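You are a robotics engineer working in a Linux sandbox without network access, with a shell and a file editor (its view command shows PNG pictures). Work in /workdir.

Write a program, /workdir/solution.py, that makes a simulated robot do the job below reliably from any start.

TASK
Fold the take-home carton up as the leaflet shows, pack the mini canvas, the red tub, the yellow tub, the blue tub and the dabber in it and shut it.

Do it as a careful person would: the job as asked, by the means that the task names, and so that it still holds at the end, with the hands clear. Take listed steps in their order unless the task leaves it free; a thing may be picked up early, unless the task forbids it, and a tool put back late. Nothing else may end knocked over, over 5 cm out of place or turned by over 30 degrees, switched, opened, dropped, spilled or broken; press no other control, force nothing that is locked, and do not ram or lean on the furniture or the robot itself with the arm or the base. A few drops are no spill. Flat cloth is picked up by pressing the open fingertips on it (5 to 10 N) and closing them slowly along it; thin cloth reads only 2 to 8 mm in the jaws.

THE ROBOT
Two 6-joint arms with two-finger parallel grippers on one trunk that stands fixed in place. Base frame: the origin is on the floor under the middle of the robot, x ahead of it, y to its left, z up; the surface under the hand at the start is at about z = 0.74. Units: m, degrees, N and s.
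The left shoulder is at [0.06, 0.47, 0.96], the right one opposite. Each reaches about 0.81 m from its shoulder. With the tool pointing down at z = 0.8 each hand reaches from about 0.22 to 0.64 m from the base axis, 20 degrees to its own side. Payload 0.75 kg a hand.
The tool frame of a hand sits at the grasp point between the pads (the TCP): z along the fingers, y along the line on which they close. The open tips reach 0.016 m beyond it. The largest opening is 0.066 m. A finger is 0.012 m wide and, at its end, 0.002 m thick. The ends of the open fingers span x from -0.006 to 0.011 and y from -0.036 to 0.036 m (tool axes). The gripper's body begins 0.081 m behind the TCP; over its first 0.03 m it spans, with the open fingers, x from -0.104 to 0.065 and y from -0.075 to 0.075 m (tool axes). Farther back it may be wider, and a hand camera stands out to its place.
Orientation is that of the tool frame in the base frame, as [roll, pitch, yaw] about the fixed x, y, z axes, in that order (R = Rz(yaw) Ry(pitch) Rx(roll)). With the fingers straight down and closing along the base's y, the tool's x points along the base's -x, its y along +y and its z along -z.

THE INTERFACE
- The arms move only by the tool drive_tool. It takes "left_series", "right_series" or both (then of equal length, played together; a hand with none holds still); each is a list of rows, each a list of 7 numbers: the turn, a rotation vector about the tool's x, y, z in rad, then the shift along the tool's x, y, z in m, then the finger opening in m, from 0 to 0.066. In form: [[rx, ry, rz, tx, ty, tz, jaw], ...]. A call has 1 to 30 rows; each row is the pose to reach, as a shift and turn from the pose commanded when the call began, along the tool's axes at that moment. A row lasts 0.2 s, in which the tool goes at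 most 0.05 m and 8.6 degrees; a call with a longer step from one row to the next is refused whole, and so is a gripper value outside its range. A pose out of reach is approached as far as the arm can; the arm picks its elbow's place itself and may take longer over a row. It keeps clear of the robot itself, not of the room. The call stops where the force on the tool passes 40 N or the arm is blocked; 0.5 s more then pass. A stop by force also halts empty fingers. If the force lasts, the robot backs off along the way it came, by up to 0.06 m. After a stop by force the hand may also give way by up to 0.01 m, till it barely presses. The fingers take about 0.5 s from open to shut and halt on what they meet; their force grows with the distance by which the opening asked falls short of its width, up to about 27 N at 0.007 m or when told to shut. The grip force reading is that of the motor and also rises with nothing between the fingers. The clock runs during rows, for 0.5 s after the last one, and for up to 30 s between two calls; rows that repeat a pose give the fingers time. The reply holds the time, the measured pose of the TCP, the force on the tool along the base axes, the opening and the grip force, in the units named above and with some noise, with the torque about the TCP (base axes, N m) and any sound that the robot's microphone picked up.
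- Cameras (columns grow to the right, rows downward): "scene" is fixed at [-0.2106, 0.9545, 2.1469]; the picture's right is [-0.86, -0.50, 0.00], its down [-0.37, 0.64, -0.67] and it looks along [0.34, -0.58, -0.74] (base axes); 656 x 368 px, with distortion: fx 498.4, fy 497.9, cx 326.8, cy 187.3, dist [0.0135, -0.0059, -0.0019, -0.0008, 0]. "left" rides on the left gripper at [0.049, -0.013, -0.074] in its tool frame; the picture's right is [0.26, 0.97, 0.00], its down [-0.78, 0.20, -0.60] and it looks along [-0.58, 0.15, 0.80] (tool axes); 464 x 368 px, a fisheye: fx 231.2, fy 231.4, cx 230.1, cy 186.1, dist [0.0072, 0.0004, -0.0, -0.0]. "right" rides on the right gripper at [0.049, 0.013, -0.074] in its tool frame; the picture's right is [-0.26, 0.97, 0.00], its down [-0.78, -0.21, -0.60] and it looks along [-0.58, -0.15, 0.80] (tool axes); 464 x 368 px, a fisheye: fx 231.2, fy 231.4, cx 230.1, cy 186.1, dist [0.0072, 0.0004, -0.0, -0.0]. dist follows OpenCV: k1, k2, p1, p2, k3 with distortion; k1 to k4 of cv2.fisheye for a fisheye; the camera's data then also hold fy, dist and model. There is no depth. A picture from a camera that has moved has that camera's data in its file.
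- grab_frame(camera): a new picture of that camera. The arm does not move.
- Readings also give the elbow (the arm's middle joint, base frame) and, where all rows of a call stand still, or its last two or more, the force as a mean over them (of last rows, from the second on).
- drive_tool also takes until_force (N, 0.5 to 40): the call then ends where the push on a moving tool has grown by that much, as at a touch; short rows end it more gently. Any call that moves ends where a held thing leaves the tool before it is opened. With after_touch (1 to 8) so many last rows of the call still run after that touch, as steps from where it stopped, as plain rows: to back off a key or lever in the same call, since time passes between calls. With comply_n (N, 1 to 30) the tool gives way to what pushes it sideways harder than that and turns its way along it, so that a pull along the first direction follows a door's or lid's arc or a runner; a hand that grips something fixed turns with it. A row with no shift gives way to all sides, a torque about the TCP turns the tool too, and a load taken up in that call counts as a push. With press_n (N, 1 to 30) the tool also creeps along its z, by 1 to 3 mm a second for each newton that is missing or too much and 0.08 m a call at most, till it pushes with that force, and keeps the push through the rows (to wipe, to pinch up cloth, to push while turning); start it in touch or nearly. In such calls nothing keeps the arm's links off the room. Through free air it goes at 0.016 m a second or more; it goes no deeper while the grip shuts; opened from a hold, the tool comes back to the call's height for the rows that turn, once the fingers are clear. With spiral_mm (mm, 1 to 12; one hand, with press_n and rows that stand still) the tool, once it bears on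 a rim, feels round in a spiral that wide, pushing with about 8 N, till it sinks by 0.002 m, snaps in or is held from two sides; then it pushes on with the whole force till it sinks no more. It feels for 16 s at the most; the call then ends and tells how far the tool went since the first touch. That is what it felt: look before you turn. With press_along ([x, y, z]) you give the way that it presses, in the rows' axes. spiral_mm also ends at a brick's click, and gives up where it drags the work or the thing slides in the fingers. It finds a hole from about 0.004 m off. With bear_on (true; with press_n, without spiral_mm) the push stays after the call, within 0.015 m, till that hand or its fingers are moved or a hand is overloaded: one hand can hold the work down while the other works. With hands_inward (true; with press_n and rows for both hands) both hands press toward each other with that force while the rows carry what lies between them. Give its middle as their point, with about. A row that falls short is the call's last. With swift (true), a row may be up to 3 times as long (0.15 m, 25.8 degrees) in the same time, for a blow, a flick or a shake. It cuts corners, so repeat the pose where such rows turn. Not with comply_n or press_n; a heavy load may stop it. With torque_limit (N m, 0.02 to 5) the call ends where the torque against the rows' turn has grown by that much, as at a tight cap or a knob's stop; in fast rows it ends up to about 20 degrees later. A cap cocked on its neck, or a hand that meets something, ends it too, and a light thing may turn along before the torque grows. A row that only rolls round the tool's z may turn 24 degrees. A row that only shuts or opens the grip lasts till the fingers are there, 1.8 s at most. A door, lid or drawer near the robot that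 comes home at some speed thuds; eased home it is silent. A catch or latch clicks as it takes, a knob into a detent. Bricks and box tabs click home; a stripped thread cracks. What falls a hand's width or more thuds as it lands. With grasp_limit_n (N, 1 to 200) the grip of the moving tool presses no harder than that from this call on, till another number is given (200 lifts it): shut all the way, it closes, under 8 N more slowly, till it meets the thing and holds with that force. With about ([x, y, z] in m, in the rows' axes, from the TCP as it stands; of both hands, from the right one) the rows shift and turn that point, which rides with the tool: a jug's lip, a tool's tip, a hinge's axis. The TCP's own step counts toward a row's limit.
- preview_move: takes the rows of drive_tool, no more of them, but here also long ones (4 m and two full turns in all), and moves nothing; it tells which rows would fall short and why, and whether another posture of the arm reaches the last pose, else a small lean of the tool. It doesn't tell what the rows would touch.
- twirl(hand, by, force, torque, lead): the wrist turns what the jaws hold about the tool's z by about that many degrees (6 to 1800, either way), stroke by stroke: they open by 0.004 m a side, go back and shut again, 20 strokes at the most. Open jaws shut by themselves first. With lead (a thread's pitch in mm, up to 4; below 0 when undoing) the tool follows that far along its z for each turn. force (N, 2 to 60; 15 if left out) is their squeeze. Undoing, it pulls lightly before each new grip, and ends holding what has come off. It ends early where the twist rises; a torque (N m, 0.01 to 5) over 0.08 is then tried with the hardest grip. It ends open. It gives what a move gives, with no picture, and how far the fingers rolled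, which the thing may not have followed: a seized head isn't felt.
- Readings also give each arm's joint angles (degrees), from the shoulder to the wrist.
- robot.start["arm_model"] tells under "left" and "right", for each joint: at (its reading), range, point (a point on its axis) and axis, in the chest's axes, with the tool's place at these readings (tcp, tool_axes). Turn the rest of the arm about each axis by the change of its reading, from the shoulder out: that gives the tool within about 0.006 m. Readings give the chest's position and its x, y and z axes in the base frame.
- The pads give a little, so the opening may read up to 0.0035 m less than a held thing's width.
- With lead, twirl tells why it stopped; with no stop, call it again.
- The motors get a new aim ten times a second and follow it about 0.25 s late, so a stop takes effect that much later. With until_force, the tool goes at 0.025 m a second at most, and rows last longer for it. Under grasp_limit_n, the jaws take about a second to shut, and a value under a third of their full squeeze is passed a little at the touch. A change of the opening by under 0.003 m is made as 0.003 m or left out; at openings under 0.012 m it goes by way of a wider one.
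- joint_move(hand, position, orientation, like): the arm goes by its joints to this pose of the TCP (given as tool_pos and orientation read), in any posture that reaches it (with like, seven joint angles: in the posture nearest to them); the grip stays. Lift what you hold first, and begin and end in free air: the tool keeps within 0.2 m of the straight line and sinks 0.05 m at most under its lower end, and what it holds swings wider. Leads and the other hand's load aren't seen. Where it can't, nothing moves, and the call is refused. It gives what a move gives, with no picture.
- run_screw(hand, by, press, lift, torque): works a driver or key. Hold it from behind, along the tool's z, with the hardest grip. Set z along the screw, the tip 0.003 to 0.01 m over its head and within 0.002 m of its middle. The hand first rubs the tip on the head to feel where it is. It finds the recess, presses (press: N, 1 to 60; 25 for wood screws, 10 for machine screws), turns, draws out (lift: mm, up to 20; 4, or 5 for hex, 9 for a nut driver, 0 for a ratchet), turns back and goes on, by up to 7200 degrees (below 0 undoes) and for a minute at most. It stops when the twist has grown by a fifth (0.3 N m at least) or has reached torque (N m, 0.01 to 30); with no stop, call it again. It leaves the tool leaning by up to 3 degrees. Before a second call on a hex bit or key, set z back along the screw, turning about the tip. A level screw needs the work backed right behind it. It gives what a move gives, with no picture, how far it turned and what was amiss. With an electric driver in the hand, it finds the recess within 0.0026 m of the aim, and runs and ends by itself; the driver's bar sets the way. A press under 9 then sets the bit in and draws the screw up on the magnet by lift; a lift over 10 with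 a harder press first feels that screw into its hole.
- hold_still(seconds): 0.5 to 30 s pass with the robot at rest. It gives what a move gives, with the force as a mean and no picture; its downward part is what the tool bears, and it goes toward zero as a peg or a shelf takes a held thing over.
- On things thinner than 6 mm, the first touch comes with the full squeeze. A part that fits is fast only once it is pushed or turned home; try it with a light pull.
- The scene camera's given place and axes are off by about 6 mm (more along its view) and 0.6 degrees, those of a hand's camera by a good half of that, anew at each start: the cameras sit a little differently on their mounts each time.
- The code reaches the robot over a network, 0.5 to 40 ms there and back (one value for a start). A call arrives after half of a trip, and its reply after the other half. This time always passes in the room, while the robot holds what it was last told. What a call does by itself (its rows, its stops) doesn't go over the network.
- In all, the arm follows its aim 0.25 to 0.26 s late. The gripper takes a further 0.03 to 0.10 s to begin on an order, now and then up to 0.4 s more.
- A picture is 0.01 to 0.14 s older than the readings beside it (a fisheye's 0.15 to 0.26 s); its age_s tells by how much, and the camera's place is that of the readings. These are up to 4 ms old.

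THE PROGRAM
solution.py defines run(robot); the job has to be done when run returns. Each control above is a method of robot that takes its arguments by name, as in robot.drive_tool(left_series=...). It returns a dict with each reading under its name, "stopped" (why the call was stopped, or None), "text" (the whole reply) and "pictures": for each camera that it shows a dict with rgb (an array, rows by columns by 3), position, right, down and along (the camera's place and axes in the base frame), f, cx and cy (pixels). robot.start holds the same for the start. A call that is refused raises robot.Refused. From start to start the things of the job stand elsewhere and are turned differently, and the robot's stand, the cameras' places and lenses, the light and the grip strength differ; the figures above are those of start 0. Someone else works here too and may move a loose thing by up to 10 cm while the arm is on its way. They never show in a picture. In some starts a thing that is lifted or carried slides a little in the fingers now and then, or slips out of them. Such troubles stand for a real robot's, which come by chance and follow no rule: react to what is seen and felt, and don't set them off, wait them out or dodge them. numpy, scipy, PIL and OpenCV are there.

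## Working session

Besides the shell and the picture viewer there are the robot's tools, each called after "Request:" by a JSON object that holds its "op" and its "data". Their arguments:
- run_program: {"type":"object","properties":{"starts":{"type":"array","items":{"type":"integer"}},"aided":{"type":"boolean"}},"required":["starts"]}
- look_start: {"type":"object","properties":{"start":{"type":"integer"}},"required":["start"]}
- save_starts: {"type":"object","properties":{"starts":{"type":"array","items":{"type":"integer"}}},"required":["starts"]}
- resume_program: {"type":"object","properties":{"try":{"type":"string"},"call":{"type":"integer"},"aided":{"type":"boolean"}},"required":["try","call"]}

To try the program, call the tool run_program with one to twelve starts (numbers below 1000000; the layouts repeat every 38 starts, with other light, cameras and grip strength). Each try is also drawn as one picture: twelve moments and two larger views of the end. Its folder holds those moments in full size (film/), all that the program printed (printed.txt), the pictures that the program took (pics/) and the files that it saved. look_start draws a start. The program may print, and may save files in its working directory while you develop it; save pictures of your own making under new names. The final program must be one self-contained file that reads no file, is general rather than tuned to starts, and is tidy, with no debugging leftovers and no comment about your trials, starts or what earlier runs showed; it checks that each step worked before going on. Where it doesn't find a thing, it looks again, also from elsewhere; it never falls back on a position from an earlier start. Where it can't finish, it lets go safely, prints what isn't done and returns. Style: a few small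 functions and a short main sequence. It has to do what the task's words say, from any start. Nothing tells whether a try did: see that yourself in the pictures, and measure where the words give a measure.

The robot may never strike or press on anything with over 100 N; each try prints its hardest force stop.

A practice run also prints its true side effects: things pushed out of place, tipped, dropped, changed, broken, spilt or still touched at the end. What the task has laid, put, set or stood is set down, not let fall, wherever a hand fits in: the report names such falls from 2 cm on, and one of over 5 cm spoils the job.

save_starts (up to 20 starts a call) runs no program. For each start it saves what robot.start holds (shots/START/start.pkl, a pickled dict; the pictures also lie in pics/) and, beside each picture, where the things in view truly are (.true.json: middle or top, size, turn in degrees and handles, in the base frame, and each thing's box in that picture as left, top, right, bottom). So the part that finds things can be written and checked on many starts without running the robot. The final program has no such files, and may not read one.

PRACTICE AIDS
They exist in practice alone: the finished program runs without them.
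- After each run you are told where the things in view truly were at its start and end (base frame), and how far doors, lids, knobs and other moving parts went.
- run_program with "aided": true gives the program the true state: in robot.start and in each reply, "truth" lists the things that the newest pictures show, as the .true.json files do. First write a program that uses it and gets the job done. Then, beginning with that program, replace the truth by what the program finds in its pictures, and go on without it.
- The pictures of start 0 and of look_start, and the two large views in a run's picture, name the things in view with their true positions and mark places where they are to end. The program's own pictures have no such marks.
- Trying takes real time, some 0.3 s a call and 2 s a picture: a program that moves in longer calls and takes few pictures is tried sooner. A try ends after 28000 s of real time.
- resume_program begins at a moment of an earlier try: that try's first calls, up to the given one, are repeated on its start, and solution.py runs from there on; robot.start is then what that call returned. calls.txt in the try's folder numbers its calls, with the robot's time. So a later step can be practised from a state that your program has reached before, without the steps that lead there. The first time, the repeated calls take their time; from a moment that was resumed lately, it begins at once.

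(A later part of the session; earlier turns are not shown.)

```bash
cd /workdir; cat src/07_rig.py src/08_plan.py
```

```text
# ---------------------------------------------------------------- Moving the soft arms
# A row is a true pose of the tool, a finger opening and the force with which the hand is to push there.

STIFFNESS = np.radians([58, 175, 150, 60, 37, 10])
FRICTION = np.array([0.2, 0.85, 0.5, 0.6, 0.35, 0.75])
SAG = np.array([0, -0.25, 0.1, 0, 0, 0])
STAND = np.array([0.183, 0.83])  # x and z of the front top edge of the robot's own stand
PARK = {hand: pose(downward(Y), [0.33, 0, 0.93] + 0.33 * OUTWARD[hand]) for hand in HANDS}


class Arm:
    """One arm's readings and commands."""

    def __init__(self, hand, reply):
        self.hand, self.jaw, self.load = hand, OPEN, None
        self.take(reply)
        self.restart()

    def take(self, reply):
        turn, place, joints, force, self.gap, self.grip = (
            reply[f'{self.hand}_{key}'] for key in ('orientation', 'tool_pos', 'joint angles', 'wrist_force', 'finger_gap', 'grasp_force'))
        self.read = pose(Rotation.from_euler('xyz', turn, degrees=True).as_matrix(), place)
        self.q, self.force = np.delete(joints, 2) * SENSE[self.hand], np.array(force)

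    def restart(self):
        self.command, self.goal, self.aimed, self.push = self.read, self.read, self.q, STILL
        self.slack, self.trim = np.zeros(6), np.zeros(6)

    def opening(self):
        return self.jaw if self.load else OPEN

    def catch_up(self, share=1., most=2):
        """Adds to the next commands what the arm has fallen short by."""
        J = jacobian(self.hand, self.q)[:, :6] * np.repeat([0.1, 1], 3)[:, None]
        miss = np.r_[0.1 * turn_between(self.read, self.goal), (self.goal - self.read)[:3, 3]]
        short = np.degrees(np.linalg.solve(J.T @ J + 1e-4 * np.eye(6), J.T @ miss))
        self.trim, self.aimed = self.trim + np.clip(share * short, -most, most), self.aimed - short

    def order(self, T, push):
        """The pose to command so that the arm comes to T, in spite of its friction, while it pushes with this force."""
        q = np.clip(self.aimed + (solve(self.hand, T) - self.aimed + 180) % 360 - 180, *JOINT_RANGE)
        self.slack = np.clip(self.slack + (q - self.aimed) / 0.3, -1, 1)
        self.aimed, self.goal, self.push = q, T, push
        give = self.slack * FRICTION + SAG + self.trim + push @ jacobian(self.hand, q)[3:, :6] / STIFFNESS
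        return chain(self.hand, np.clip(q + give, *JOINT_RANGE))[0]


def way_points(starts, goals):
    """Even steps from one set of poses to another, turning as the joints would."""
    ends = {hand: (starts[hand], T, solve(hand, starts[hand]), solve(hand, T)) for hand, T in goals.items()}
    size = max(max(abs(q1 - q0).max() / 18, norm((B - A)[:3, 3]) / 0.07, norm(turn_between(A, B)) / 0.3) for A, B, q0, q1 in ends.values())
    return [{hand: pose(chain(hand, q0 + (q1 - q0) * t)[0][:3, :3], (A + (B - A) * t)[:3, 3]) for hand, (A, B, q0, q1) in ends.items()}
            for t in np.linspace(0, 1, int(size + 1.95))[1:]]


class Rig:
    """The robot, and what is known of the things in front of it."""

    def __init__(self, robot):
        self.robot, self.belief = robot, Belief()
        self.arm = {hand: Arm(hand, robot.start) for hand in HANDS}
        self.camera = {hand: Camera(robot.start['pictures'][hand], arm.read, arm.gap) for hand, arm in self.arm.items()}
        self.near_edge, self.far_edge, self.boards, self.things = 0., 0.615, [], {}
        self.clicks, self.locked, self.outcomes = 0, {}, []
        self.doing, self.tried, self.bars = None, collections.Counter(), {}

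    def tool(self, hand): return self.belief.true_tool(hand, self.arm[hand].read, self.arm[hand].q)
    def wanted(self, hand): return self.belief.true_tool(hand, self.arm[hand].goal, self.arm[hand].aimed)
    def as_read(self, hand, T): return self.belief.true_tool(hand, T, solve(hand, T), -1)
    def angle(self, *names): return sum(self.belief.angles()[name] for name in names)
    def wait(self, seconds): self.take(self.robot.hold_still(seconds=seconds))

    def take(self, reply):
        """Notes a reply; an arm's errors drift as it moves and as its load changes."""
        self.clicks += sum(line.count('click') for line in reply['text'].split('\n') if 'heard' in line)
        for hand, arm in self.arm.items():
            q, force = arm.q, arm.force
            arm.take(reply)
            moved = abs(arm.q - q)
            unrest = min(moved.max() / 3, 1) + norm(arm.force - force) / 15 * (moved.max() > 0.15)
            drift = np.radians(0.006 * moved + unrest * np.array([0.05, 0.05, 0.07, 0.2, 0.2, 0.2]))
            self.belief.loosen(Belief.ARM[hand], [*drift, *[min(moved.max(), 30) * 2e-5] * 3])

    def views(self, hands):
        time.sleep(0.25)
        return [View(self.robot.grab_frame(camera=hand)['pictures'][hand]['rgb'], self.camera[hand], self.arm[hand]) for hand in hands]

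    def adopt(self, views, beliefs):
        """Takes over the one of these beliefs that fits the views best, if it fits at all."""
        best = max((belief.seeing(views) for belief in beliefs), key=lambda belief: belief.score)
        self.told(views, beliefs, best) #dev
        if best.share > 0.5:
            self.belief = best
        for view in views:
            view.eye = self.belief.eye(view)
        return self.belief is best

    def check(self, *hands, guesses=({},), shift=0.002):
        """Looks at the carton, which may have been pushed by about shift, and will only go on if it is recognised."""
        views = self.views(hands)
        for doubt in (shift, 0.01 + shift):
            self.adopt(views, [self.belief.jostled(doubt).guessing(guess) for guess in guesses])
            if self.belief.views is views and self.belief.share > 0.65:
                break
        if self.belief.views is not views:
            raise Upset('the carton does not look as expected')

    def room(self, hand, T, panels=(), beside=()):
        """The least distance in mm from an arm to the table, the robot's stand, the leaflet, these panels and the other arm."""
        centres, radii = balls(hand, T)
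        x, y, z = centres.T
        gaps = [z - TABLE_Z, norm(np.clip(centres[:, [0, 2]] - STAND, 0, None)),
                np.maximum(self.far_edge + 0.36 * (z - TABLE_Z) - x, abs(y) - 0.22)]
        for frame, bounds in zip(panels, HULLS):
            p = apply(inv(frame), centres)
            gaps.append(np.hypot(np.clip(beyond(bounds, p), 0, None), p[:, 2]))
        gaps += [(norm(centres[:, None] - others) - sizes).min(1) - 0.015 for others, sizes in beside]
        return 1000 * (np.min(gaps, 0) - radii).min()

    def off_boards(self, points):
        """The least distance in mm from these points to the boards and what lies on them."""
        gaps = [np.maximum(beyond(BOARD_HULL, apply(inv(board), points)), points[:, 2] - TABLE_Z - 0.026).min() for board in self.boards]
        return 1000 * min(gaps, default=1)

    def send(self, rows, **options):
        """Plays rows of commanded pose and opening, split so that no step and no call is too long."""
        even, limit = {hand: [] for hand in rows}, 3 if options.get('swift') else 1
        for step in zip(*(zip([(self.arm[hand].command,)] + series, series) for hand, series in rows.items())):
            count = int(max(max(norm((b[0] - a[0])[:3, 3]) / 0.049, norm(turn_between(a[0], b[0])) / 0.148) for a, b in step) / limit) + 1
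            for hand, (a, b) in zip(rows, step):
                even[hand] += [(between(a[0], b[0], (i + 1) / count), b[1]) for i in range(count)]
        while even[hand]:
            done = self.play({hand: series[:30] for hand, series in even.items()}, options)
            rest = {hand: series[done:] for hand, series in even.items()}
            if done < min(30, len(even[hand])):
                return self.send(rest, **options)
            even = rest

    def play(self, rows, options):
        """Makes one call and returns how many rows it took. Card that slips from the fingers ends a call, but is no upset."""
        call = {}
        for hand, series in rows.items():
            arm = self.arm[hand]
            local = [(inv(arm.command) @ T, float(np.clip(jaw, 0, OPEN))) for T, jaw in series]
            call[hand + '_series'] = [[*Rotation.from_matrix(T[:3, :3]).as_rotvec().tolist(), *T[:3, 3].tolist(), jaw] for T, jaw in local]
        try:
            reply = self.robot.drive_tool(**call, **options)
        except self.robot.Refused as refusal:
            raise Upset(refusal) from None
        self.take(reply)
        slipped = re.search(r'row (\d+).*left the tool', reply['stopped'] or '')
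        for hand, series in rows.items():
            arm = self.arm[hand]
            arm.command, arm.jaw = arm.read if slipped else series[-1][0], series[-1][1]
        if slipped and not any(arm.load for arm in self.arm.values()):
            return int(slipped[1]) - 1
        if reply['stopped'] or 'out of reach' in reply['text']:
            for hand in rows:
                self.arm[hand].restart()
            raise Upset(reply['stopped'] or 'a pose was out of reach')
        return len(series)

    def drive(self, plans, step=0.03, turn=7., jaws_first=False, **options):
        """Takes each hand through its rows, all together and in even steps. In a row without a pose the hand stays."""
        rows, knots = {hand: [] for hand in plans}, []
        jaws_first = jaws_first and any(abs(plan[0][1] - self.arm[hand].jaw) > 0.008 for hand, plan in plans.items())
        for hand, plan in plans.items():
            arm = self.arm[hand]
            rows[hand] += [(arm.command, plan[0][1])] * bool(jaws_first)
            line = [(arm.goal, plan[0][1] if jaws_first else arm.jaw, arm.push)]
            line += [(arm.goal if T is None else self.as_read(hand, T), jaw, push) for T, jaw, push in plan]
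            knots.append(zip(line, line[1:]))
        for ends in zip(*knots):
            count = int(max(max(norm((b[0] - a[0])[:3, 3]) / step, np.degrees(norm(turn_between(a[0], b[0]))) / turn) for a, b in ends)) + 1
            for (hand, (a, b)), t in itertools.product(zip(plans, ends), np.arange(1, count + 1) / count):
                rows[hand].append((self.arm[hand].order(between(a[0], b[0], t), a[2] + (b[2] - a[2]) * t), a[1] + (b[1] - a[1]) * t))
        self.send(rows, **options)

    def enter(self, rows, within=0.002):
        """Brings hands exactly to these rows, which lie in free air."""
        grip = {} if any(self.arm[hand].load for hand in rows) else dict(grasp_limit_n=200)
        self.drive({hand: [row] for hand, row in rows.items()}, jaws_first=True, **grip)
        off = [hand for hand, row in rows.items() if norm(apply(row[0], TIP) - apply(self.tool(hand), TIP)) > within
               or norm(turn_between(self.tool(hand), row[0])) > 15 * within]
        for hand in off:
            self.arm[hand].catch_up()
        if off:
            self.drive({hand: [rows[hand]] for hand in off})

    def above(self, T, height):
        """A pose raised by at least height in mm, and so far that open fingers clear the card."""
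        card = self.belief.points()
        lacking = [card[norm(card[:, :2] - tip[:2]) < 0.04, 2].max(initial=0) + 0.015 - tip[2] for tip in fingertips(T, OPEN)]
        return raised(T, max(height, 1000 * max(lacking)))

    def travel(self, goals):
        """Up, across and down through free air, as high and as wide of the other hand as it takes. A hand without a goal parks."""
        goals, starts = {**PARK, **goals}, {hand: self.wanted(hand) for hand in HANDS}
        card, panels = self.belief.points(), self.belief.frames()

        def aloft(hand, T, higher, wider):
            line = np.linspace(apply(starts[hand], TIP), apply(goals[hand], TIP), 12)
            ceiling = card[norm(card[:, None, :2] - line[:, :2]).min(1) < 0.07, 2].max(initial=0.795) + 0.035 + higher
            return shifted(T, Z * max(0, ceiling - apply(T, TIP)[2]) + wider * OUTWARD[hand])

        routes = []
        for detour in ((0, 0), (0, 0.04), (0.04, 0), (0.04, 0.04), (0.04, 0.09), (0.09, 0.09)):
            up, over = ({hand: aloft(hand, T, *detour) for hand, T in poses.items()} for poses in (starts, goals))
            across = way_points(up, over)
            play = min((self.room(hand, at[hand], panels, [balls(other(hand), at[other(hand)])]) for at in across[:-1] for hand in HANDS), default=99)
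            routes.append((play, way_points(starts, up) + across + way_points(over, goals) if len(across) > 1 else way_points(starts, goals)))
            if play > 8:
                break
        route = max(routes, key=lambda option: option[0])[1] or [goals]
        for arm in self.arm.values():
            arm.trim = np.zeros(6)
        self.drive({hand: [(at[hand], arm.opening(), STILL) for at in route] for hand, arm in self.arm.items()}, 0.1, 22, swift=True)

    def withdraw(self, hands=HANDS):
        """Lifts hands straight off the work and opens them."""
        plans = {}
        for hand in hands:
            arm, T = self.arm[hand], self.wanted(hand)
            clear = self.above(T, 0)
            top = raised(clear, max(0, 1000 * (TABLE_Z + 0.1 - apply(clear, TIP)[2])))
            if (top - T)[2, 3] > 0.004 or arm.jaw < arm.opening():
                arm.trim = np.zeros(6)
                plans[hand] = [(between(T, clear, 0.15), arm.jaw, STILL), (clear, arm.jaw, STILL), (top, arm.opening(), STILL)]
        if plans:
            self.drive(plans, 0.045)

    def retreat(self):
        """Lets go of the card and lifts one hand after the other after an upset, and brings the commands back in step with the arms."""
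        for _ in range(3):
            try:
                for hand in sorted(HANDS, key=lambda hand: -apply(self.tool(hand), TIP)[2]):
                    arm, T = self.arm[hand], self.tool(hand)
                    jaw = arm.jaw if arm.load or arm.gap < 0.0015 else max(arm.jaw, arm.gap + 0.016)
                    arm.trim = np.zeros(6)
                    self.drive({hand: [(raised(T, mm), jaw, STILL) for mm in (0, 0, 15, max(15, 1000 * (0.87 - T[2, 3])))]})
                for hand, arm in self.arm.items():
                    q = np.clip(solve(hand, arm.read), *JOINT_RANGE)
                    T = chain(hand, q)[0]
                    turn, like = Rotation.from_matrix(T[:3, :3]).as_euler('xyz', degrees=True), np.insert(q * SENSE[hand], 2, 0)
                    self.take(self.robot.joint_move(hand=hand, position=T[:3, 3].tolist(), orientation=turn.tolist(), like=like.tolist()))
                    arm.restart()
                    arm.command = T
                return
            except (Upset, self.robot.Refused):
                continue


# ---------------------------------------------------------------- Choosing how the hands stand

LEANS = (-30, -18, -8, 8, 18, 30)
EARS = ('fearR', 'fearL', 'bearR', 'bearL')


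class Stance:
    """A hand astride a crease. Places are in mm: x outward from the crease, y along it, z up from the parent panel.
    The hand leans along the crease and tilts across it; side says which finger is the outer one."""

    def __init__(self, rig, hand, name, along, lean, tilt, side):
        self.rig, self.hand, self.name, self.along, self.lean, self.tilt, self.side = rig, hand, name, along, lean, tilt, side
        self.key, self.frame, self.score = (rig.doing, hand, name, lean, side), None, -np.inf

    def locate(self, panels):
        parent, point, axis, _ = PANELS[self.name]
        out = np.cross(Z, axis)
        self.frame = panels[NAMES.index(parent)] @ pose(np.column_stack([out, -axis, Z]), point + abs(axis) * self.along / 1000 + Z * CARD / 2)

    def look(self, **doubts):
        self.rig.check(self.hand, **doubts)
        self.locate(self.rig.belief.frames())

    def enter(self, row):
        self.rig.enter({self.hand: row})

    def axes(self, tilt=0.):
        return rot(Y, -self.tilt - tilt) @ rot(X, self.lean) @ downward(self.side * X)

    def row(self, finger, x, z, gap, tilt=0., push=STILL, y=0., jaw=None):
        """Puts the inner (-1) or outer (1) fingertip, or their middle (0), at a place; tilt leans the wrist inward."""
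        R = self.axes(tilt)
        corner = TIP + [-0.0049 * np.clip(R[2, 0] * 12, -1, 1), finger * self.side * gap / 2000, 0]
        return self.frame @ pose(R, np.array([x, y, z]) / 1000 - R @ corner), max(0, gap if jaw is None else jaw) / 1000, self.frame[:3, :3] @ push

    def bulge(self, finger, toward, depth):
        """How far the finger's last stretch stands out from its tip in a direction."""
        R = self.axes()
        foot = 3.7 - 4.9 * np.clip(R[2, 0] * 12, -1, 1)
        corners = [(x - foot, finger * self.side * y, -d) for d in (0, depth) for x in (-1.2 - .346 * d, 8.6 + .209 * d) for y in (.092 * d, 2.2 + .406 * d)]
        return (corners @ R.T @ toward).max()


def some(rows):
    return [rows[k] for k in sorted({round(k) for k in np.linspace(0, len(rows) - 1, 6)})]


def ease(hand, rows):
    """A score for how far these rows keep the arm from its limits; it is good above 4 and doubtful below 0."""
    play = comfort(hand, [row[0] for row in rows])
    return min(15, play, 4 * play - 9)


def finger_room(rig, T, gap, card):
    """The least distance in mm from the fingers to the boards, the robot's stand and some points of the card."""
    tips, shanks = fingertips(T, gap), fingertips(shifted(T, -0.05 * T[:3, 2]), gap + 0.02)
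    stand = np.maximum(*(np.vstack([tips, shanks])[:, [0, 2]] - STAND).T).min()
    return min(rig.off_boards(tips) - 6, 1000 * stand - 12, 1000 * norm(card[:, None] - apply(T, [-0.025 * Z, -0.045 * Z])).min(initial=1) - 15)


def choose(rig, hand, name, path, alongs, tilts=(0,), leans=LEANS, cost=0.12, beside=(), later=None, clear_of=()):
    """The stance in which a path leaves the arm the most play, beside the other hand's rows and with the fingers clear of some panels.
    Early places and tilts, small leans and untried stances are preferred."""
    panels, hurdles = rig.belief.frames(), rig.belief.guessing(later or {}).frames()
    card = rig.belief.points()[np.isin(EDGE_PANEL, [NAMES.index(panel) for panel in clear_of])]
    beside, best, bar = [balls(other(hand), row[0]) for row in beside], None, -np.inf
    for along, tilt, lean, side in itertools.product(alongs, tilts, sorted(leans, key=abs), (1, -1)):
        stance = Stance(rig, hand, name, along, lean, tilt, side)
        price, stale = cost * abs(lean) + min(2, 20 * cost) * tilts.index(tilt) + abs(along - alongs[0]) / 20, 2 * min(2, rig.tried[stance.key])
        if 15 - price - stale < bar:
            continue
        stance.locate(panels)
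        rows = path(stance)
        price += abs(solve(hand, rows[0][0]) - rig.arm[hand].q).max() / 100
        stance.score = ease(hand, rows) - price
        for T, gap, _ in some(rows):
            if stance.score - stale > bar:
                stance.score = min(stance.score, min(rig.room(hand, T, hurdles, beside), finger_room(rig, T, gap, card)) / 2 - price)
        if stance.score - stale > bar:
            best, bar = stance, stance.score - stale
    return best


def approach(rig, places):
    """Brings the open hands over the first rows of their stances, by so many mm, and checks the carton from there."""
    rig.tried.update(stance.key for stance in places)
    print(' stances', *[f'{s.name} {s.hand[0]} along {s.along:.0f} lean {s.lean} tilt {s.tilt} side {s.side} score {s.score:.1f};' for s in places]) #dev
    rig.travel({stance.hand: rig.above(row[0], height) for stance, (row, height) in places.items()})
    rig.check(*(stance.hand for stance in places))
    for stance in places:
        stance.locate(rig.belief.frames())


def bear(rig, hand, reading):
    """Presses down where a hand stands till the arm's force reading is about that."""
    arm = rig.arm[hand]
    for _ in range(4):
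        force = max(2, norm(arm.push))
        more = np.clip(0.6 * (reading - norm(arm.force)), -3, min(7, 22 - force))
        if abs(more) < 1.5:
            break
        rig.drive({hand: [(None, arm.jaw, -(force + more) * Z)]})


class Team:
    """One hand works at a crease while the shut fingertips of the other hold the carton down on the table.
    hold gives a crease, places along it and a distance inside it for that hand."""

    def __init__(self, rig, hand, name, path, alongs, hold, hold_tilts=(0, 15, -15, 30, -30, 42, -42), later=None, **ranges):
        self.rig, self.hand, self.arm, self.force = rig, hand, rig.arm[hand], 0.
        self.inside = hold[2] if callable(hold[2]) else lambda stance: hold[2]

        def spot(stance): return [stance.row(1, -self.inside(stance), 0, 0)]
        def worker(beside): return choose(rig, hand, name, path, alongs, beside=beside, later=later, **ranges)
        def holder(beside): return choose(rig, other(hand), hold[0], spot, hold[1], hold_tilts, (-42, -30, -15, 0, 15, 30, 42), 0.03, beside, later, EARS)

        self.holder = holder(some(path(worker(()))))
        for _ in range(2):
            self.worker = worker(spot(self.holder))
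            self.holder = holder(some(path(self.worker)))
            if self.worker.score > 5:
                break
        self.score = min(self.worker.score, self.holder.score, 500 * (apply(self.held()[0], TIP)[0] - rig.near_edge - 0.006))

    def held(self, height=0., force=0.):
        return self.holder.row(1, -self.inside(self.holder), height, 0, push=-force * Z)

    def begin(self, row, height=40, reading=25):
        """Brings the working hand over its first row, presses the carton down and looks where that has left it."""
        rig, hand = self.rig, self.holder.hand
        approach(rig, {self.worker: (row, height), self.holder: (self.held(), 65)})
        rig.drive({hand: [self.held(35), self.held(8), self.held(0, 4)]}, jaws_first=True, grasp_limit_n=200)
        if (rig.tool(hand) - self.held()[0])[2, 3] > 0.009:
            raise Upset('the holding hand has landed on an edge')
        bear(rig, hand, reading)
        self.force = norm(rig.arm[hand].push)
        self.worker.look(shift=0.006)

    def work(self, rows, every=99, tag='', **options):
        """Drives the working hand under load, so many rows at a time, and braces the carton against it."""
        for k in range(0, len(rows), every):
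            if k and norm(self.arm.force) < 22:
                self.arm.catch_up(0.7, 3)
            part = rows[k:k + every]
            braced = [(None, 0, -self.force * Z - 0.55 * row[2] * [1, 1, 0]) for row in part]
            self.rig.drive({self.hand: part, self.holder.hand: braced}, **options)
            if tag: self.rig.state(tag, self.hand, self.holder.hand) #dev
        self.arm.trim = np.zeros(6)
```

```bash
cd /workdir; cat src/09_fold.py
```

```text
# ---------------------------------------------------------------- Folding
# Each action first plans and yields its score; only if it is taken further does it move the arms. Before it touches the
# carton it tells the rig which crease angles it may leave behind.

CREASE_MOMENT = 170.


def moment(angle, rest):
    """What it takes, in N mm, to hold a crease at an angle."""
    return CREASE_MOMENT * np.clip((angle - rest) / (14 + max(rest, 0) / 1.5), 0, 1)


def span(name):
    return SPAN[name.rstrip('LR')]


def expect(rig, name, *angles, **others):
    rig.outcomes = [{name: angle, **others} for angle in angles]


def moved(move, row, push=STILL):
    return move @ row[0], row[1], move[:3, :3] @ row[2] + push


def swung(rig, name, row, angle, share=1., held=None):
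    """A row carried round a crease that lies on the table; the hand turns about its fingertip by a share of the angle."""
    carton, held = rig.belief.carton(), apply(row[0], TIP) if held is None else held
    point, axis = apply(carton, PANELS[name][1]), carton[:3, :3] @ PANELS[name][2]
    turn, part = rot(axis, angle), rot(axis, angle * share)
    return pose(part @ row[0][:3, :3], point + turn @ (held - point) + part @ (row[0][:3, 3] - held)), row[1], turn @ row[2]


def grip_row(st, radius, gap=0., clear=0.):
    """The fingers on both faces of a standing flap."""
    angle = st.rig.angle(st.name)
    p = (radius + clear) * way(angle)
    return st.row(0, p.real, p.imag - 1.4, gap, angle - 90)


def slide(rig, target):
    """Puts a fingertip into two opposite notches of the flat blank, and takes it over the table between them."""
    notches = {'left': ('back', -104, 54.5, 8.5, 17), 'right': ('front', 94.6, 57.7, 13, 9)}

    def row(st, out, height, force=0.):
        _, along, seat, dx, dy = notches[st.hand]
        k = st.along / along
        return st.row(0, seat + out * dx, height, 0, y=k * out * dy, push=-force * np.array([0.84, 0.54 * k, 1]))

    def stance(hand, k, beside=()):
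        def path(st): return [moved(m, row(st, 0.5, 0)) for m in (np.eye(4), target @ inv(rig.belief.carton()))]
        st = choose(rig, hand, notches[hand][0], path, [k * notches[hand][1]], (0, -12, -24, -34), (-30, -15, 0, 15, 30), 0.08, beside)
        before, after = (apply(T, TIP)[0] - rig.near_edge for T, _, _ in path(st))
        st.score -= 30 * (before < 0.01 and after > max(-0.01, before))
        return st, path(st)

    pairs = [(right, stance('left', k, rows)[0]) for k in (1, -1) for right, rows in [stance('right', k)]]
    both = max(pairs, key=lambda pair: min(st.score for st in pair))
    yield min(st.score for st in both) if max(rig.belief.angles().values()) < 25 else -np.inf
    approach(rig, {st: (row(st, 1, 0), 50) for st in both})
    rig.enter({st.hand: row(st, 1, 10) for st in both}, 0.003)
    rig.outcomes = [{}]
    rig.drive({st.hand: [row(st, 1, -2.8, 0.5), row(st, 0.5, -2.8, 1.5), row(st, 0, -2.8, 2)] for st in both})
    move = target @ inv(rig.belief.carton())
    drag = {hand: unit((move @ rig.wanted(hand) - rig.wanted(hand))[:3, 3]) for hand in HANDS}
    rig.drive({st.hand: [moved(move, row(st, 0, -2.8, 2), drag[st.hand])] for st in both}, 0.012, 2.5)
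    rig.belief = rig.belief.placed(target)
    rig.drive({st.hand: [moved(move, row(st, *at)) for at in ((0.25, -1), (0.7, 4), (0.7, 15))] for st in both})


def carry(rig, target):
    """Takes the carton by a standing side and draws it over the table."""
    def path(st):
        move, held = target @ inv(rig.belief.carton()), grip_row(st, 26)
        over = [moved(raised(m, 3), held) for m in (np.eye(4), move)] + [moved(move, held)]
        return [grip_row(st, 26, 30)], [held] * 2, over, [moved(move, grip_row(st, 26, 30, clear)) for clear in (0, 40)]

    st = max((choose(rig, hand, name, lambda st: sum(path(st), []), [along], cost=0.05) for name in ('sideL', 'sideR') if rig.angle(name) > 55
              for hand, along in (('right', 20), ('left', 45))), key=lambda st: st.score)
    yield st.score
    approach(rig, {st: (path(st)[0][0], 40)})
    first, grip, over, off = path(st)
    st.enter(first[0])
    rig.outcomes = [{}]
    rig.drive({st.hand: grip}, grasp_limit_n=16)
    rig.drive({st.hand: over}, 0.015, 3)
    rig.belief = rig.belief.placed(target)
    rig.drive({st.hand: off})


def free_edge(rig, name):
    """How far a flap's free edge is from its crease, and at what angle. The front wall's is that of its lip."""
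    parts = ('front', 'top', 'inner') if name == 'front' else (name,)
    edge = sum(span(part) * way(rig.angle(*parts[:k + 1])) for k, part in enumerate(parts))
    return abs(edge), np.angle(edge, deg=True)


def edge_row(st, angle, overlap=0., inward=0., up=0., down=0., back=0., lift=0.):
    """The outer finger against a flap's cut edge, with the tip by overlap below it. inward and up push in the flap's axes."""
    edge = (free_edge(st.rig, st.name)[0] - 1.4j) * way(max(0, angle))
    push = (-inward + 1j * up) * way(angle) - 1j * down
    x = edge.real + back + overlap * np.tan(np.radians(max(-12, angle - 90)))
    return st.row(1, x, edge.imag - 1.4 - overlap + lift, 62, push=np.array([push.real, 0, push.imag]))


def start_flap(rig, name, hand, alongs, hold):
    """Lifts a flat flap by the friction of a fingertip on its cut edge, so that it stays a little off the table."""
    team = Team(rig, hand, name, lambda st: [edge_row(st, angle) for angle in (0, 22, 45)], alongs, hold, tilts=(-7,), leans=(-16, -8, 0, 8, 16), cost=0.5)
    yield team.score
    st, length, push = team.worker, free_edge(rig, name)[0], PUSH
    team.begin(edge_row(st, 0, back=5, lift=5), reading=27)
    st.enter(edge_row(st, 0, back=6, lift=5))
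    st.look()
    st.enter(edge_row(st, 0, back=5, lift=4))
    expect(rig, name, 2, 10, 20)
    team.work([edge_row(st, 0, 0, inward, 0, down, back) for inward, down, back in ((0, 1.5, 4), (0, 2.5, -1), (6, 3, 0), (push, 3, 0), (push, 3, 0))], tag='edge')
    push += np.clip(push - 1.8 * team.arm.grip, -1, 2)
    team.work([edge_row(st, angle, 0, push, moment(angle, 0) / length) for angle in (1, 4, 9, 16, 24, 33, 42, 44, 44)], tag='up')
    team.work([edge_row(st, 25, 0, 0.7 * push), edge_row(st, 18, back=4), edge_row(st, 18, back=14)])


PUSH = 10 #dev


def rock(rig, name, handle, hand, alongs, hold, top=38, share=1.):
    """Holds a panel flat and tips the rest of the carton up by a standing flap, which starts that panel's crease."""
    def path(st):
        def arc(*angles): return [swung(rig, name, grip_row(st, 24), -angle, share) for angle in angles]
        up = arc(*np.linspace(5, top, 6), 0.7 * top, 0.35 * top)
        return [grip_row(st, 24, 30)], [grip_row(st, 24)] * 2, up, arc(4, 0) + [grip_row(st, 24, 30), grip_row(st, 24, 30, 40)]

    team = Team(rig, hand, handle, lambda st: sum(path(st), []), alongs, hold, (0, -15, 15))
    yield team.score
    team.begin(path(team.worker)[0][0])
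    first, grip, up, down = path(team.worker)
    team.worker.enter(first[0])
    expect(rig, name, 2, 10, 22, **{handle: rig.angle(handle)})
    team.work(grip, grasp_limit_n=12, tag='grip')
    team.work(up, tag='rock')
    rig.drive({team.holder.hand: [team.held(0, 2), team.held(10), team.held(60)]})
    rig.drive({hand: down})


def scoop(rig, name, hand, alongs, hold):
    """Gets under a started flap's edge and stands it up."""
    team = Team(rig, hand, name, lambda st: [edge_row(st, angle, angle / 8) for angle in (0, 45, 98)], alongs, hold,
                tilts=(-7,), leans=(-25, -16, -8, 0, 8, 16, 25), cost=0.3)
    yield min(team.score, next(lay(rig, name, hand, alongs, hold))) if name == 'sideR' else team.score
    st, (length, start) = team.worker, free_edge(rig, name)
    under = np.clip(length * sind(start) - 1, 0, 13)

    def at(angle, load=1., more=0., **place):
        inward = np.interp(angle, [25, 45, 70, 90], [7, 5, 2, 0]) * (48 / length) ** 0.5 + more
        return edge_row(st, angle, np.interp(angle, [52, 85], [under, 13]), load * inward, load * moment(angle, start) / length, **place)

    team.begin(at(start, 0, back=5, lift=5))
    st.enter(at(start, 0, back=6, lift=3))
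    expect(rig, name, start, 14, 28, 45, 58)
    team.work([at(start, 0, back=4), at(start, 0, back=-1), at(start), at(start + 2), at(start + 6)], tag='edge')
    more = 0.
    for angles in np.array_split(steps(start + 11, max(start + 20, 56), 6), 2):
        more = np.clip(more + 0.6 * (norm(team.arm.push) - 1.8 * team.arm.grip), -1, 4)
        team.work([at(angle, more=more) for angle in angles], tag='scoop')
    team.work([at(angle) for angle in (*steps(angles[-1] + 7, 98, 8), 98)], 4, tag='scoop')
    rig.wait(1.5)
    team.work([st.row(1, 12, length - 6, 62), st.row(1, length / 2, length + 14, 62), st.row(1, length + 8, length + 10, 62)])


def lay(rig, name, hand, alongs, hold):
    """Presses a raised flap right over with the back of the shut fingers, so that it springs back to about upright."""
    length, top = span(name), min(150, 141 + 3 * rig.tried['lay']) if name.startswith('side') else 172

    def path(st, start):
        def at(angle, load=1., back=0., lift=0.):
            tilt = np.clip((angle - 80) / 2, max(st.tilt, -12), 18)
            face = max(angle, 112 + tilt)
            p = (length - 1.4j) * way(angle) - np.interp(angle, [90, 130], [17, 9]) * way(face) + 2.2 * sind(face)
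            force = load * moment(angle, start) / length / cosd(face - angle) * np.interp(angle, [125, 135], [1, 1.25])
            return st.row(-1, p.real + back, p.imag - 1.4 + lift, 0, tilt - st.tilt, force * np.array([-sind(face), 0, cosd(face)]))
        return at(start, 0, 8), [at(angle) for angle in (*steps(start, top, 11), top)], [at(130, 0.4), at(95, 0), at(85, 0, 6, 25)]

    team = Team(rig, hand, name, lambda st: path(st, 50)[1], alongs, hold, tilts=(-10, 0))
    yield team.score
    team.begin(path(team.worker, rig.angle(name))[0])
    first, over, back = path(team.worker, rig.angle(name))
    team.worker.enter(first)
    ears = {ear + name[-1]: -4 for ear in ('fear', 'bear') if name.startswith('side')}
    expect(rig, name, 8, 45, 65, 82, 98, **ears)
    team.work(over, 4, tag='lay')
    rig.wait(3.5)
    team.work(back)


def fold_ear(rig, name, hand, height=21):
    """The inner finger walks an ear round its crease, then the jaws press it toward the side wall."""
    side, tight = 'side' + name[-1], name.startswith('bear') or rig.tried['fold_ear']
    along = 93.3 if name.startswith('bear') else -93.3
    on = Y * np.sign(along) * (1 if name[-1] == 'R' else -1)

    def path(st):
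        wall, start = rig.angle(side), rig.angle(name)
        up, out = np.array([cosd(wall), 0, sind(wall)]), np.array([sind(wall), 0, -cosd(wall)])

        def at(angle, load=1., lift=0.):
            radius, face = np.interp(angle, [0, 70, 130], [47, 39, 37]), cosd(angle) * out + sind(angle) * on
            p = (height + lift) * up + radius * (cosd(angle) * on - sind(angle) * out) + face * (1.4 + st.bulge(-1, -face, 44 - height))
            force = -load * 0.3 * moment(angle, start) / radius * (face if angle < 95 else 1.3 * on)
            return st.row(-1, p[0], p[2] - 1.4, np.clip(4 - p @ out + np.interp(angle, [70, 110], [15, 0]), 12, 66), push=force, y=p[1])

        inside, gap = height * up - 5 * out, 7 if tight else 16.5
        pinch = st.row(-1, inside[0] + 7 - gap, inside[2] - 1.4, gap, y=-31 * on[1], jaw=0 if tight else gap)
        return [at(start - 14, 0)] + [at(angle) for angle in steps(start, 135, 13)], [pinch] * 2, [at(135, 0.7), at(110, 0.3), at(80, 0), at(75, 0, 35)]

    def prop(st): return 1.4 + st.bulge(1, X, 46 / cosd(st.lean)) - 47 * cosd(84)

    team = Team(rig, hand, side, lambda st: sum(path(st)[:2], []), [along], (side, [-k * along for k in (0.6, 0.35, 0.8)], prop), (0, -15, 12),
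                tilts=(-15, -8, 0), leans=(-42, *LEANS, 42))
    yield team.score
    team.begin(path(team.worker)[0][0])
    around, pinch, back = path(team.worker)
    team.worker.enter(around[0])
    expect(rig, name, -8, 20, 45, 68, 88, **{side: rig.angle(side)})
    team.work(around[1:], 6, tag=name)
    for _ in range(4):
        team.work(pinch, grasp_limit_n=16, tag='pinch')
        if team.arm.gap < pinch[0][1] + 0.002 or team.arm.grip > 12:
            break
    if tight:
        rig.wait(1.5)
    team.work(back)


def crease_lip(rig):
    """Takes the lip of the half raised front wall by its faces, pushes the wall down on the table by it and bends it over."""
    def path(st):
        def at(wall, lip, gap=0., clear=0., down=0., tilt=None):
            p = (SPAN['front'] - 2) * way(wall) + clear * way(wall + lip)
            return st.row(0, p.real, p.imag - 1.4, gap, (wall + lip - 90 if tilt is None else tilt) - st.tilt, -down * Z)
        wall, lip, end = rig.angle('front'), rig.angle('top', 'inner'), st.tilt + 90
        first = max(wall + lip, 60)
        around = [at(wall, lip, 50, clear, tilt=first - 90) for clear in (64, 0)]
        bend = [at(angle, first - angle, down=4) for angle in np.linspace(wall, 8, 5)] + [at(7, angle - 7, down=5) for angle in np.linspace(first, end, 5)]
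        return (around, [at(wall, lip, tilt=first - 90)] * 2, bend,
                [at(8, 0.7 * end, down=4)] + [at(32, 0.52 * end, *off) for off in ((0, 0), (44, 0), (44, 58))])

    st = max((choose(rig, hand, 'front', lambda st: sum(path(st), []), [0], (26, 18), (0, -8, 8, -18, 18)) for hand in HANDS), key=lambda st: st.score)
    yield st.score
    approach(rig, {st: (path(st)[0][0], 10)})
    (over, first), grip, bend, off = path(st)
    st.enter(over)
    st.enter(first)
    rig.outcomes = [dict(front=front, top=top, inner=inner) for front, top, inner in ((42, 52, 2), (42, 30, 2), (42, 2, 2))]
    rig.drive({st.hand: grip}, grasp_limit_n=14)
    rig.state('grip', st.hand) #dev
    rig.drive({st.hand: bend[:5]})
    rig.state('down', st.hand) #dev
    rig.drive({st.hand: bend[5:]})
    rig.state('bend', st.hand) #dev
    rig.wait(3)
    rig.drive({st.hand: off})


def raised_row(row, mm):
    return raised(row[0], mm), *row[1:]


def lip_row(st, wall, lip, overlap, tilt, gap, inward=0., down=0., back=0.):
    """The inner fingertip on the outside of what hangs on a wall (the front's lip or the lid), by overlap short of its end.
    The outer one stands by gap behind the wall; with no gap the fingers are shut."""
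    top, length = (SPAN['top'], SPAN['inner']) if st.name == 'front' else (0, SPAN['lid'])
    edge, slope = SPAN[st.name] * way(wall) + top * way(wall + lip / 2) + (length - 1.4j) * way(wall + lip), max(wall + lip, 112 + tilt)
    p = edge - min(overlap, (edge.imag - 2) / max(sind(slope), 0.01)) * way(slope) + back
    gap = 0 if gap is None else np.clip(gap + (1.4 + (p * way(-wall)).imag) / sind(wall - tilt), 0, 64)
    return st.row(-1, p.real, p.imag - 1.4, gap, tilt, np.array([-inward, 0, -down]))


# Arguments of lip_row: wall, lip, overlap, tilt, gap, inward, down.
RAISE = [(30, 20, 22, -45, None, 0.5, 0), (55, 12, 22, -45, None, 0.5, 0), (72, 10, 30, -48, None, 0.5, 0), (78, 10, 100, -50, None, 0.5, 0)]
OVER = [(88, 12, 100, -50, None, 1.5, 0), (89, 26, 100, -48, None, 1.5, 0.5), (90, 38, 100, -45, None, 1.5, 1)]
TRAY = dict.fromkeys(('sideL', 'sideR', 'fearL', 'fearR', 'front', 'top', 'inner'), 90)
CLOSED = dict.fromkeys(('bearL', 'bearR', 'back', 'lid', 'wingL', 'wingR', 'flap'), 90)


def roll_path(st):
    """The inner finger turns the lip over, the outer one stands the wall up, and the inner one rolls the lip down and hooks its edge."""
    def at(wall, lip, gap, load=1., back=0.):
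        overlap, tilt, inward, down = (np.interp(wall + lip, [100, 148, 170, 197, 215], column)
                                       for column in ([19, 19, 21, 25, 17], [-44, -56, -42, -18, -6], [1, 3, 0, 0, 1], [0, 1.5, 4, 7, 6]))
        return lip_row(st, wall, lip, overlap, tilt, gap, load * inward, load * down, back)

    wall, lip = st.rig.angle('front'), st.rig.angle('top', 'inner')
    if lip < 135:
        rows = [at(wall, lip, 30, 0, back) for back in (-12j * way(wall + lip), 0)]
        rows += [at(angle, lip + more, gap) for angle, more, gap in ((58, 8, 26), (68, 16, 18), (76, 20, 9), (83, 16, 0), (88, 14, 0)) if angle > wall]
        rows += [at(89, angle, 0) for angle in (66, 80, 93, 108, 125) if angle > lip + 18]
    else:
        rows = [st.row(-1, -38, z, 50) for z in (60, 28)]
    return rows + [st.row(-1, -29.6, z, 31, push=np.array([-1, 0, -down]), jaw=30) for z, down in ((20, 6), (10, 6), (1, 4), (0, 3))]


def roll_front(rig):
    """Stands the front wall up, rolls it over the ears and squeezes it till its tabs click into their slots."""
    team = Team(rig, 'right', 'front', roll_path, [0], ('front', [0, -20, 20, -40, 40], 150), later=TRAY, leans=(-18, -8, 0, 8))
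    yield team.score
    st, arm = team.worker, team.arm
    def astride(z, gap, down=0.): return st.row(0, -3.4, z, gap, push=-down * Z)
    def squeeze(jaw): team.work([st.row(1, 1.4, 0, max(9.6, arm.gap * 1000 - 3), push=-2 * Z, jaw=jaw)] * 2, grasp_limit_n=200, tag=f'jaw {jaw:.1f}')

    team.begin(roll_path(st)[0])
    first, *over = roll_path(st)
    st.enter(first)
    rig.outcomes = [TRAY] + [dict(zip(('front', 'top', 'inner'), angles)) for angles in ((80, 75, 65), (60, 60, 45), (50, 40, 20), (30, 15, 8), (10, 0, 0))]
    team.work(over, 2, tag='over')
    team.work([st.row(1, 1.4, 0, jaw, push=-2 * Z) for jaw in (25, 20, 16)], tag='pinch')
    while arm.gap > 0.0091 and arm.jaw > 0.002:
        squeeze(arm.jaw * 1000 - 3.1)
    for jaw in min(8.6, arm.gap * 1000) + np.array([0.4, -2.8, 0.4]):
        squeeze(jaw)
    team.work([astride(0, 14, 2), astride(0, 24, 2), astride(4, 24), astride(50, 30), astride(85, 66)], tag='up')
    st.look(guesses=rig.outcomes, shift=0.005)
    if rig.angle('front', 'top', 'inner') > 250:
        st.enter(astride(58, 0))
        team.work([astride(49, 0, 4)])
        bear(rig, st.hand, 30)
        team.work([astride(50, 0), astride(60, 0)])


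def lift_lid(rig, top=48):
    """Takes the lid's flap and lifts the lid by it, so that it stays off the table."""
    def path(st):
        up = [swung(rig, 'back', grip_row(st, 20), angle, 0.55) for angle in (*np.linspace(4, top, 9), 0.7 * top, 0.4 * top)]
        return [grip_row(st, 20, 30)], [grip_row(st, 20)] * 2, up, [swung(rig, 'back', grip_row(st, 20, 34, clear), 0.4 * top, 0.55) for clear in (0, 0, 50)]

    team = Team(rig, 'left', 'flap', lambda st: sum(path(st), []), [0], ('sideL', [-30, -10], 91))
    yield team.score
    team.begin(path(team.worker)[0][0], reading=18)
    first, grip, up, off = path(team.worker)
    team.worker.enter(first[0])
    rig.outcomes = [dict(back=back, lid=lid, flap=rig.angle('flap')) for back, lid in ((0, 0), (10, -2), (5, 12), (20, 0))]
    team.work(grip, grasp_limit_n=12, tag='grip')
    team.work(up, tag='lid')
    team.work(off)


def lid_path(st):
    """The shut fingers get under the lid's end, raise it, and slide down its outside."""
    wall, lid = st.rig.angle('back'), st.rig.angle('lid')
    behind_flap = 18 + SPAN['flap'] * max(0, cosd(wall + lid + st.rig.angle('flap')))
    rows = [lip_row(st, wall, lid, 22, -45, None, back=back) for back in (behind_flap, 0)]
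    return rows + [lip_row(st, *row) for row in RAISE if row[0] + row[1] > wall + lid + 8] + [lip_row(st, *row) for row in OVER]


def raise_back(rig):
    """Stands the back wall up against its ears, starts the lid's crease, and lets both come back as far as they will."""
    team = Team(rig, 'left', 'back', lid_path, [0], ('sideL', [-30, -10], 91), later=dict(back=90, lid=40), leans=(0, *LEANS))
    yield team.score
    st = team.worker
    team.begin(lid_path(st)[0], 50, 18)
    first, *rows = lid_path(st)
    st.enter(first)
    rig.outcomes = [dict(back=back, lid=lid) for back, lid in ((48, 14), (35, 20), (40, 0), (20, 15), (8, 35), (10, 0))]
    team.work(rows, 3, tag='raise')
    rig.wait(2.5)
    team.work([lip_row(st, *at, -45, None) for at in ((75, 25, 90), (55, 12, 40))] + [st.row(-1, 190, 170, 0, -45), st.row(-1, 190, 240, 0, -35)])


def wing_row(st, back, lid, wing, push=0., clear=0., lead=0.):
    """The back of the shut fingers across the free edge of the lid's wing, on the side where the hand stands."""
    p = SPAN['back'] * way(back) + (138 + 1j * SPAN['wing'] * sind(wing)) * way(back + lid) - lead
    T, jaw, force = st.row(-1, SPAN['wing'] * cosd(wing) - 3.4 + clear, p.imag - 1.4, 14, jaw=0, push=np.array([-push, 0, -0.12 * push]),
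                           y=(96.5 + p.real) * (1 if st.name == 'sideR' else -1))
    return shifted(T, 0.012 * T[:3, 2]), jaw, force


def tuck_wings(rig):
    """Both hands press the wings in from the sides, and bring the lid down by them till they are inside the tray.
    There they spring out against the sides, which is what keeps the lid shut."""
    def path(st):
        back, lid, wing = rig.angle('back'), rig.angle('lid'), min(90, rig.angle('wing' + st.name[-1]))
        start = back, min(lid, 24)
        squeeze = [wing_row(st, back, lid, wing, 0, clear) for clear in (14, 0)] + [wing_row(st, *start, wing + 5, 1.5)]
        squeeze += [wing_row(st, *start, wing + (97 - wing) * t, 6.5 * t) for t in (0.4, 0.7, 1, 1)]
        swing = [wing_row(st, *angles, 97, 6.5, lead=lead) for *angles, lead in (*np.linspace((*start, 0), (90, 30, 3), 6)[1:], *np.linspace((90, 38, 5), (90, 69, 5), 5))]
        return squeeze, swing, [wing_row(st, 90, 69, 97, push, clear, 3) for push, clear in ((3, 2), (0, 8), (0, 28))]

    def stance(hand, side): return choose(rig, hand, side, lambda st: sum(path(st), []), [0], (-29,), (-42, *LEANS, 0, 42), 0.05, later=dict(back=90, lid=69))
    both = max(([stance(hand, side) for hand, side in zip(HANDS, sides)] for sides in itertools.permutations(('sideL', 'sideR'))), key=lambda both: min(st.score for st in both))
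    yield min(st.score for st in both)
    approach(rig, {st: (path(st)[0][0], 45) for st in both})
    paths = {st.hand: path(st) for st in both}
    rig.enter({hand: squeeze[0] for hand, (squeeze, _, _) in paths.items()})
    rig.outcomes = [dict(back=88, lid=68, wingL=87, wingR=87)] + [dict(back=back, lid=lid, wingL=wing, wingR=wing) for back, lid, wing in ((75, 62, 70), (52, 35, 52), (50, 12, 52))]
    rig.drive({hand: squeeze[1:] for hand, (squeeze, _, _) in paths.items()})
    rig.state('squeeze', *HANDS, both=1) #dev
    for part in (slice(0, 3), slice(3, 5), slice(5, 7), slice(7, 10)):
        for arm in rig.arm.values():
            arm.catch_up(0.6, 1.5)
        rig.drive({hand: swing[part] for hand, (_, swing, _) in paths.items()})
        rig.state('swing', *HANDS, both=1) #dev
    rig.drive({hand: off for hand, (_, _, off) in paths.items()})
    rig.state('off', *HANDS, both=1) #dev


def shut(rig):
    """The left hand presses the lid home, while the right one keeps its flap clear of the front wall."""
    def on_lid(st, lid, down=0., inward=0., clear=0.): return raised_row(lip_row(st, 90, lid, 62, -28, None, inward, down), clear)

    def on_flap(st, lid, flap, push=0.):
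        p = SPAN['lid'] * way(90 - lid) - 193 + 46.6j + (22 + 3.5j) * way(90 - lid - flap)
        return st.row(1, p.real, p.imag, 0, -48, -push * X)

    front = choose(rig, 'right', 'front', lambda st: [on_flap(st, 68, 60), on_flap(st, 82, 105)], [0], leans=(-18, -8, 0, 8, 18))
    back = choose(rig, 'left', 'back', lambda st: [on_lid(st, 60), on_lid(st, 91)], [0], leans=(0, *LEANS))
    yield min(front.score, back.score)
    approach(rig, {front: (on_flap(front, 68, 60), 20), back: (on_lid(back, rig.angle('back', 'lid') - 90), 40)})
    lid, rest = rig.angle('back', 'lid') - 90, rig.angle('flap')
    rig.enter({'left': on_lid(back, lid, clear=10), 'right': on_flap(front, min(lid, 76), rest - 30)})
    rig.outcomes = [CLOSED, {**CLOSED, 'lid': 77}] + [dict(back=angle, lid=angle, wingL=wing, wingR=wing) for angle, wing in ((75, 85), (52, 52))]
    if lid < 79:
        rig.drive({'left': [on_lid(back, angle, 3) for angle in (lid, max(lid, 71))]})
        rig.arm['left'].catch_up()
        rig.state('over', 'left') #dev
        for angles in ((71, rest - 8, 0), (71, rest, 0), (72, 110, 2)), ((75, 110, 2), (78, 107, 1.5)), ((80, 105, 1.5), (82, 103, 1)):
            rig.drive({'right': [on_flap(front, *at) for at in angles], 'left': [on_lid(back, at[0], 3, at[2]) for at in angles]})
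            rig.state('tuck', 'right', 'left', both=1) #dev
        rig.drive({'right': [raised_row(on_flap(front, 80, 80), 3), raised_row(on_flap(front, 78, 40), 12)]})
    rig.drive({'left': [on_lid(back, 86, 4, 1), on_lid(back, 91, 5, 2), on_lid(back, 91, 7, 3)]})
    rig.state('home', 'left') #dev
    rig.wait(5)
    rig.drive({'left': [on_lid(back, 90, 1), on_lid(back, 90, clear=15)]})
    rig.state('off', 'left') #dev
```

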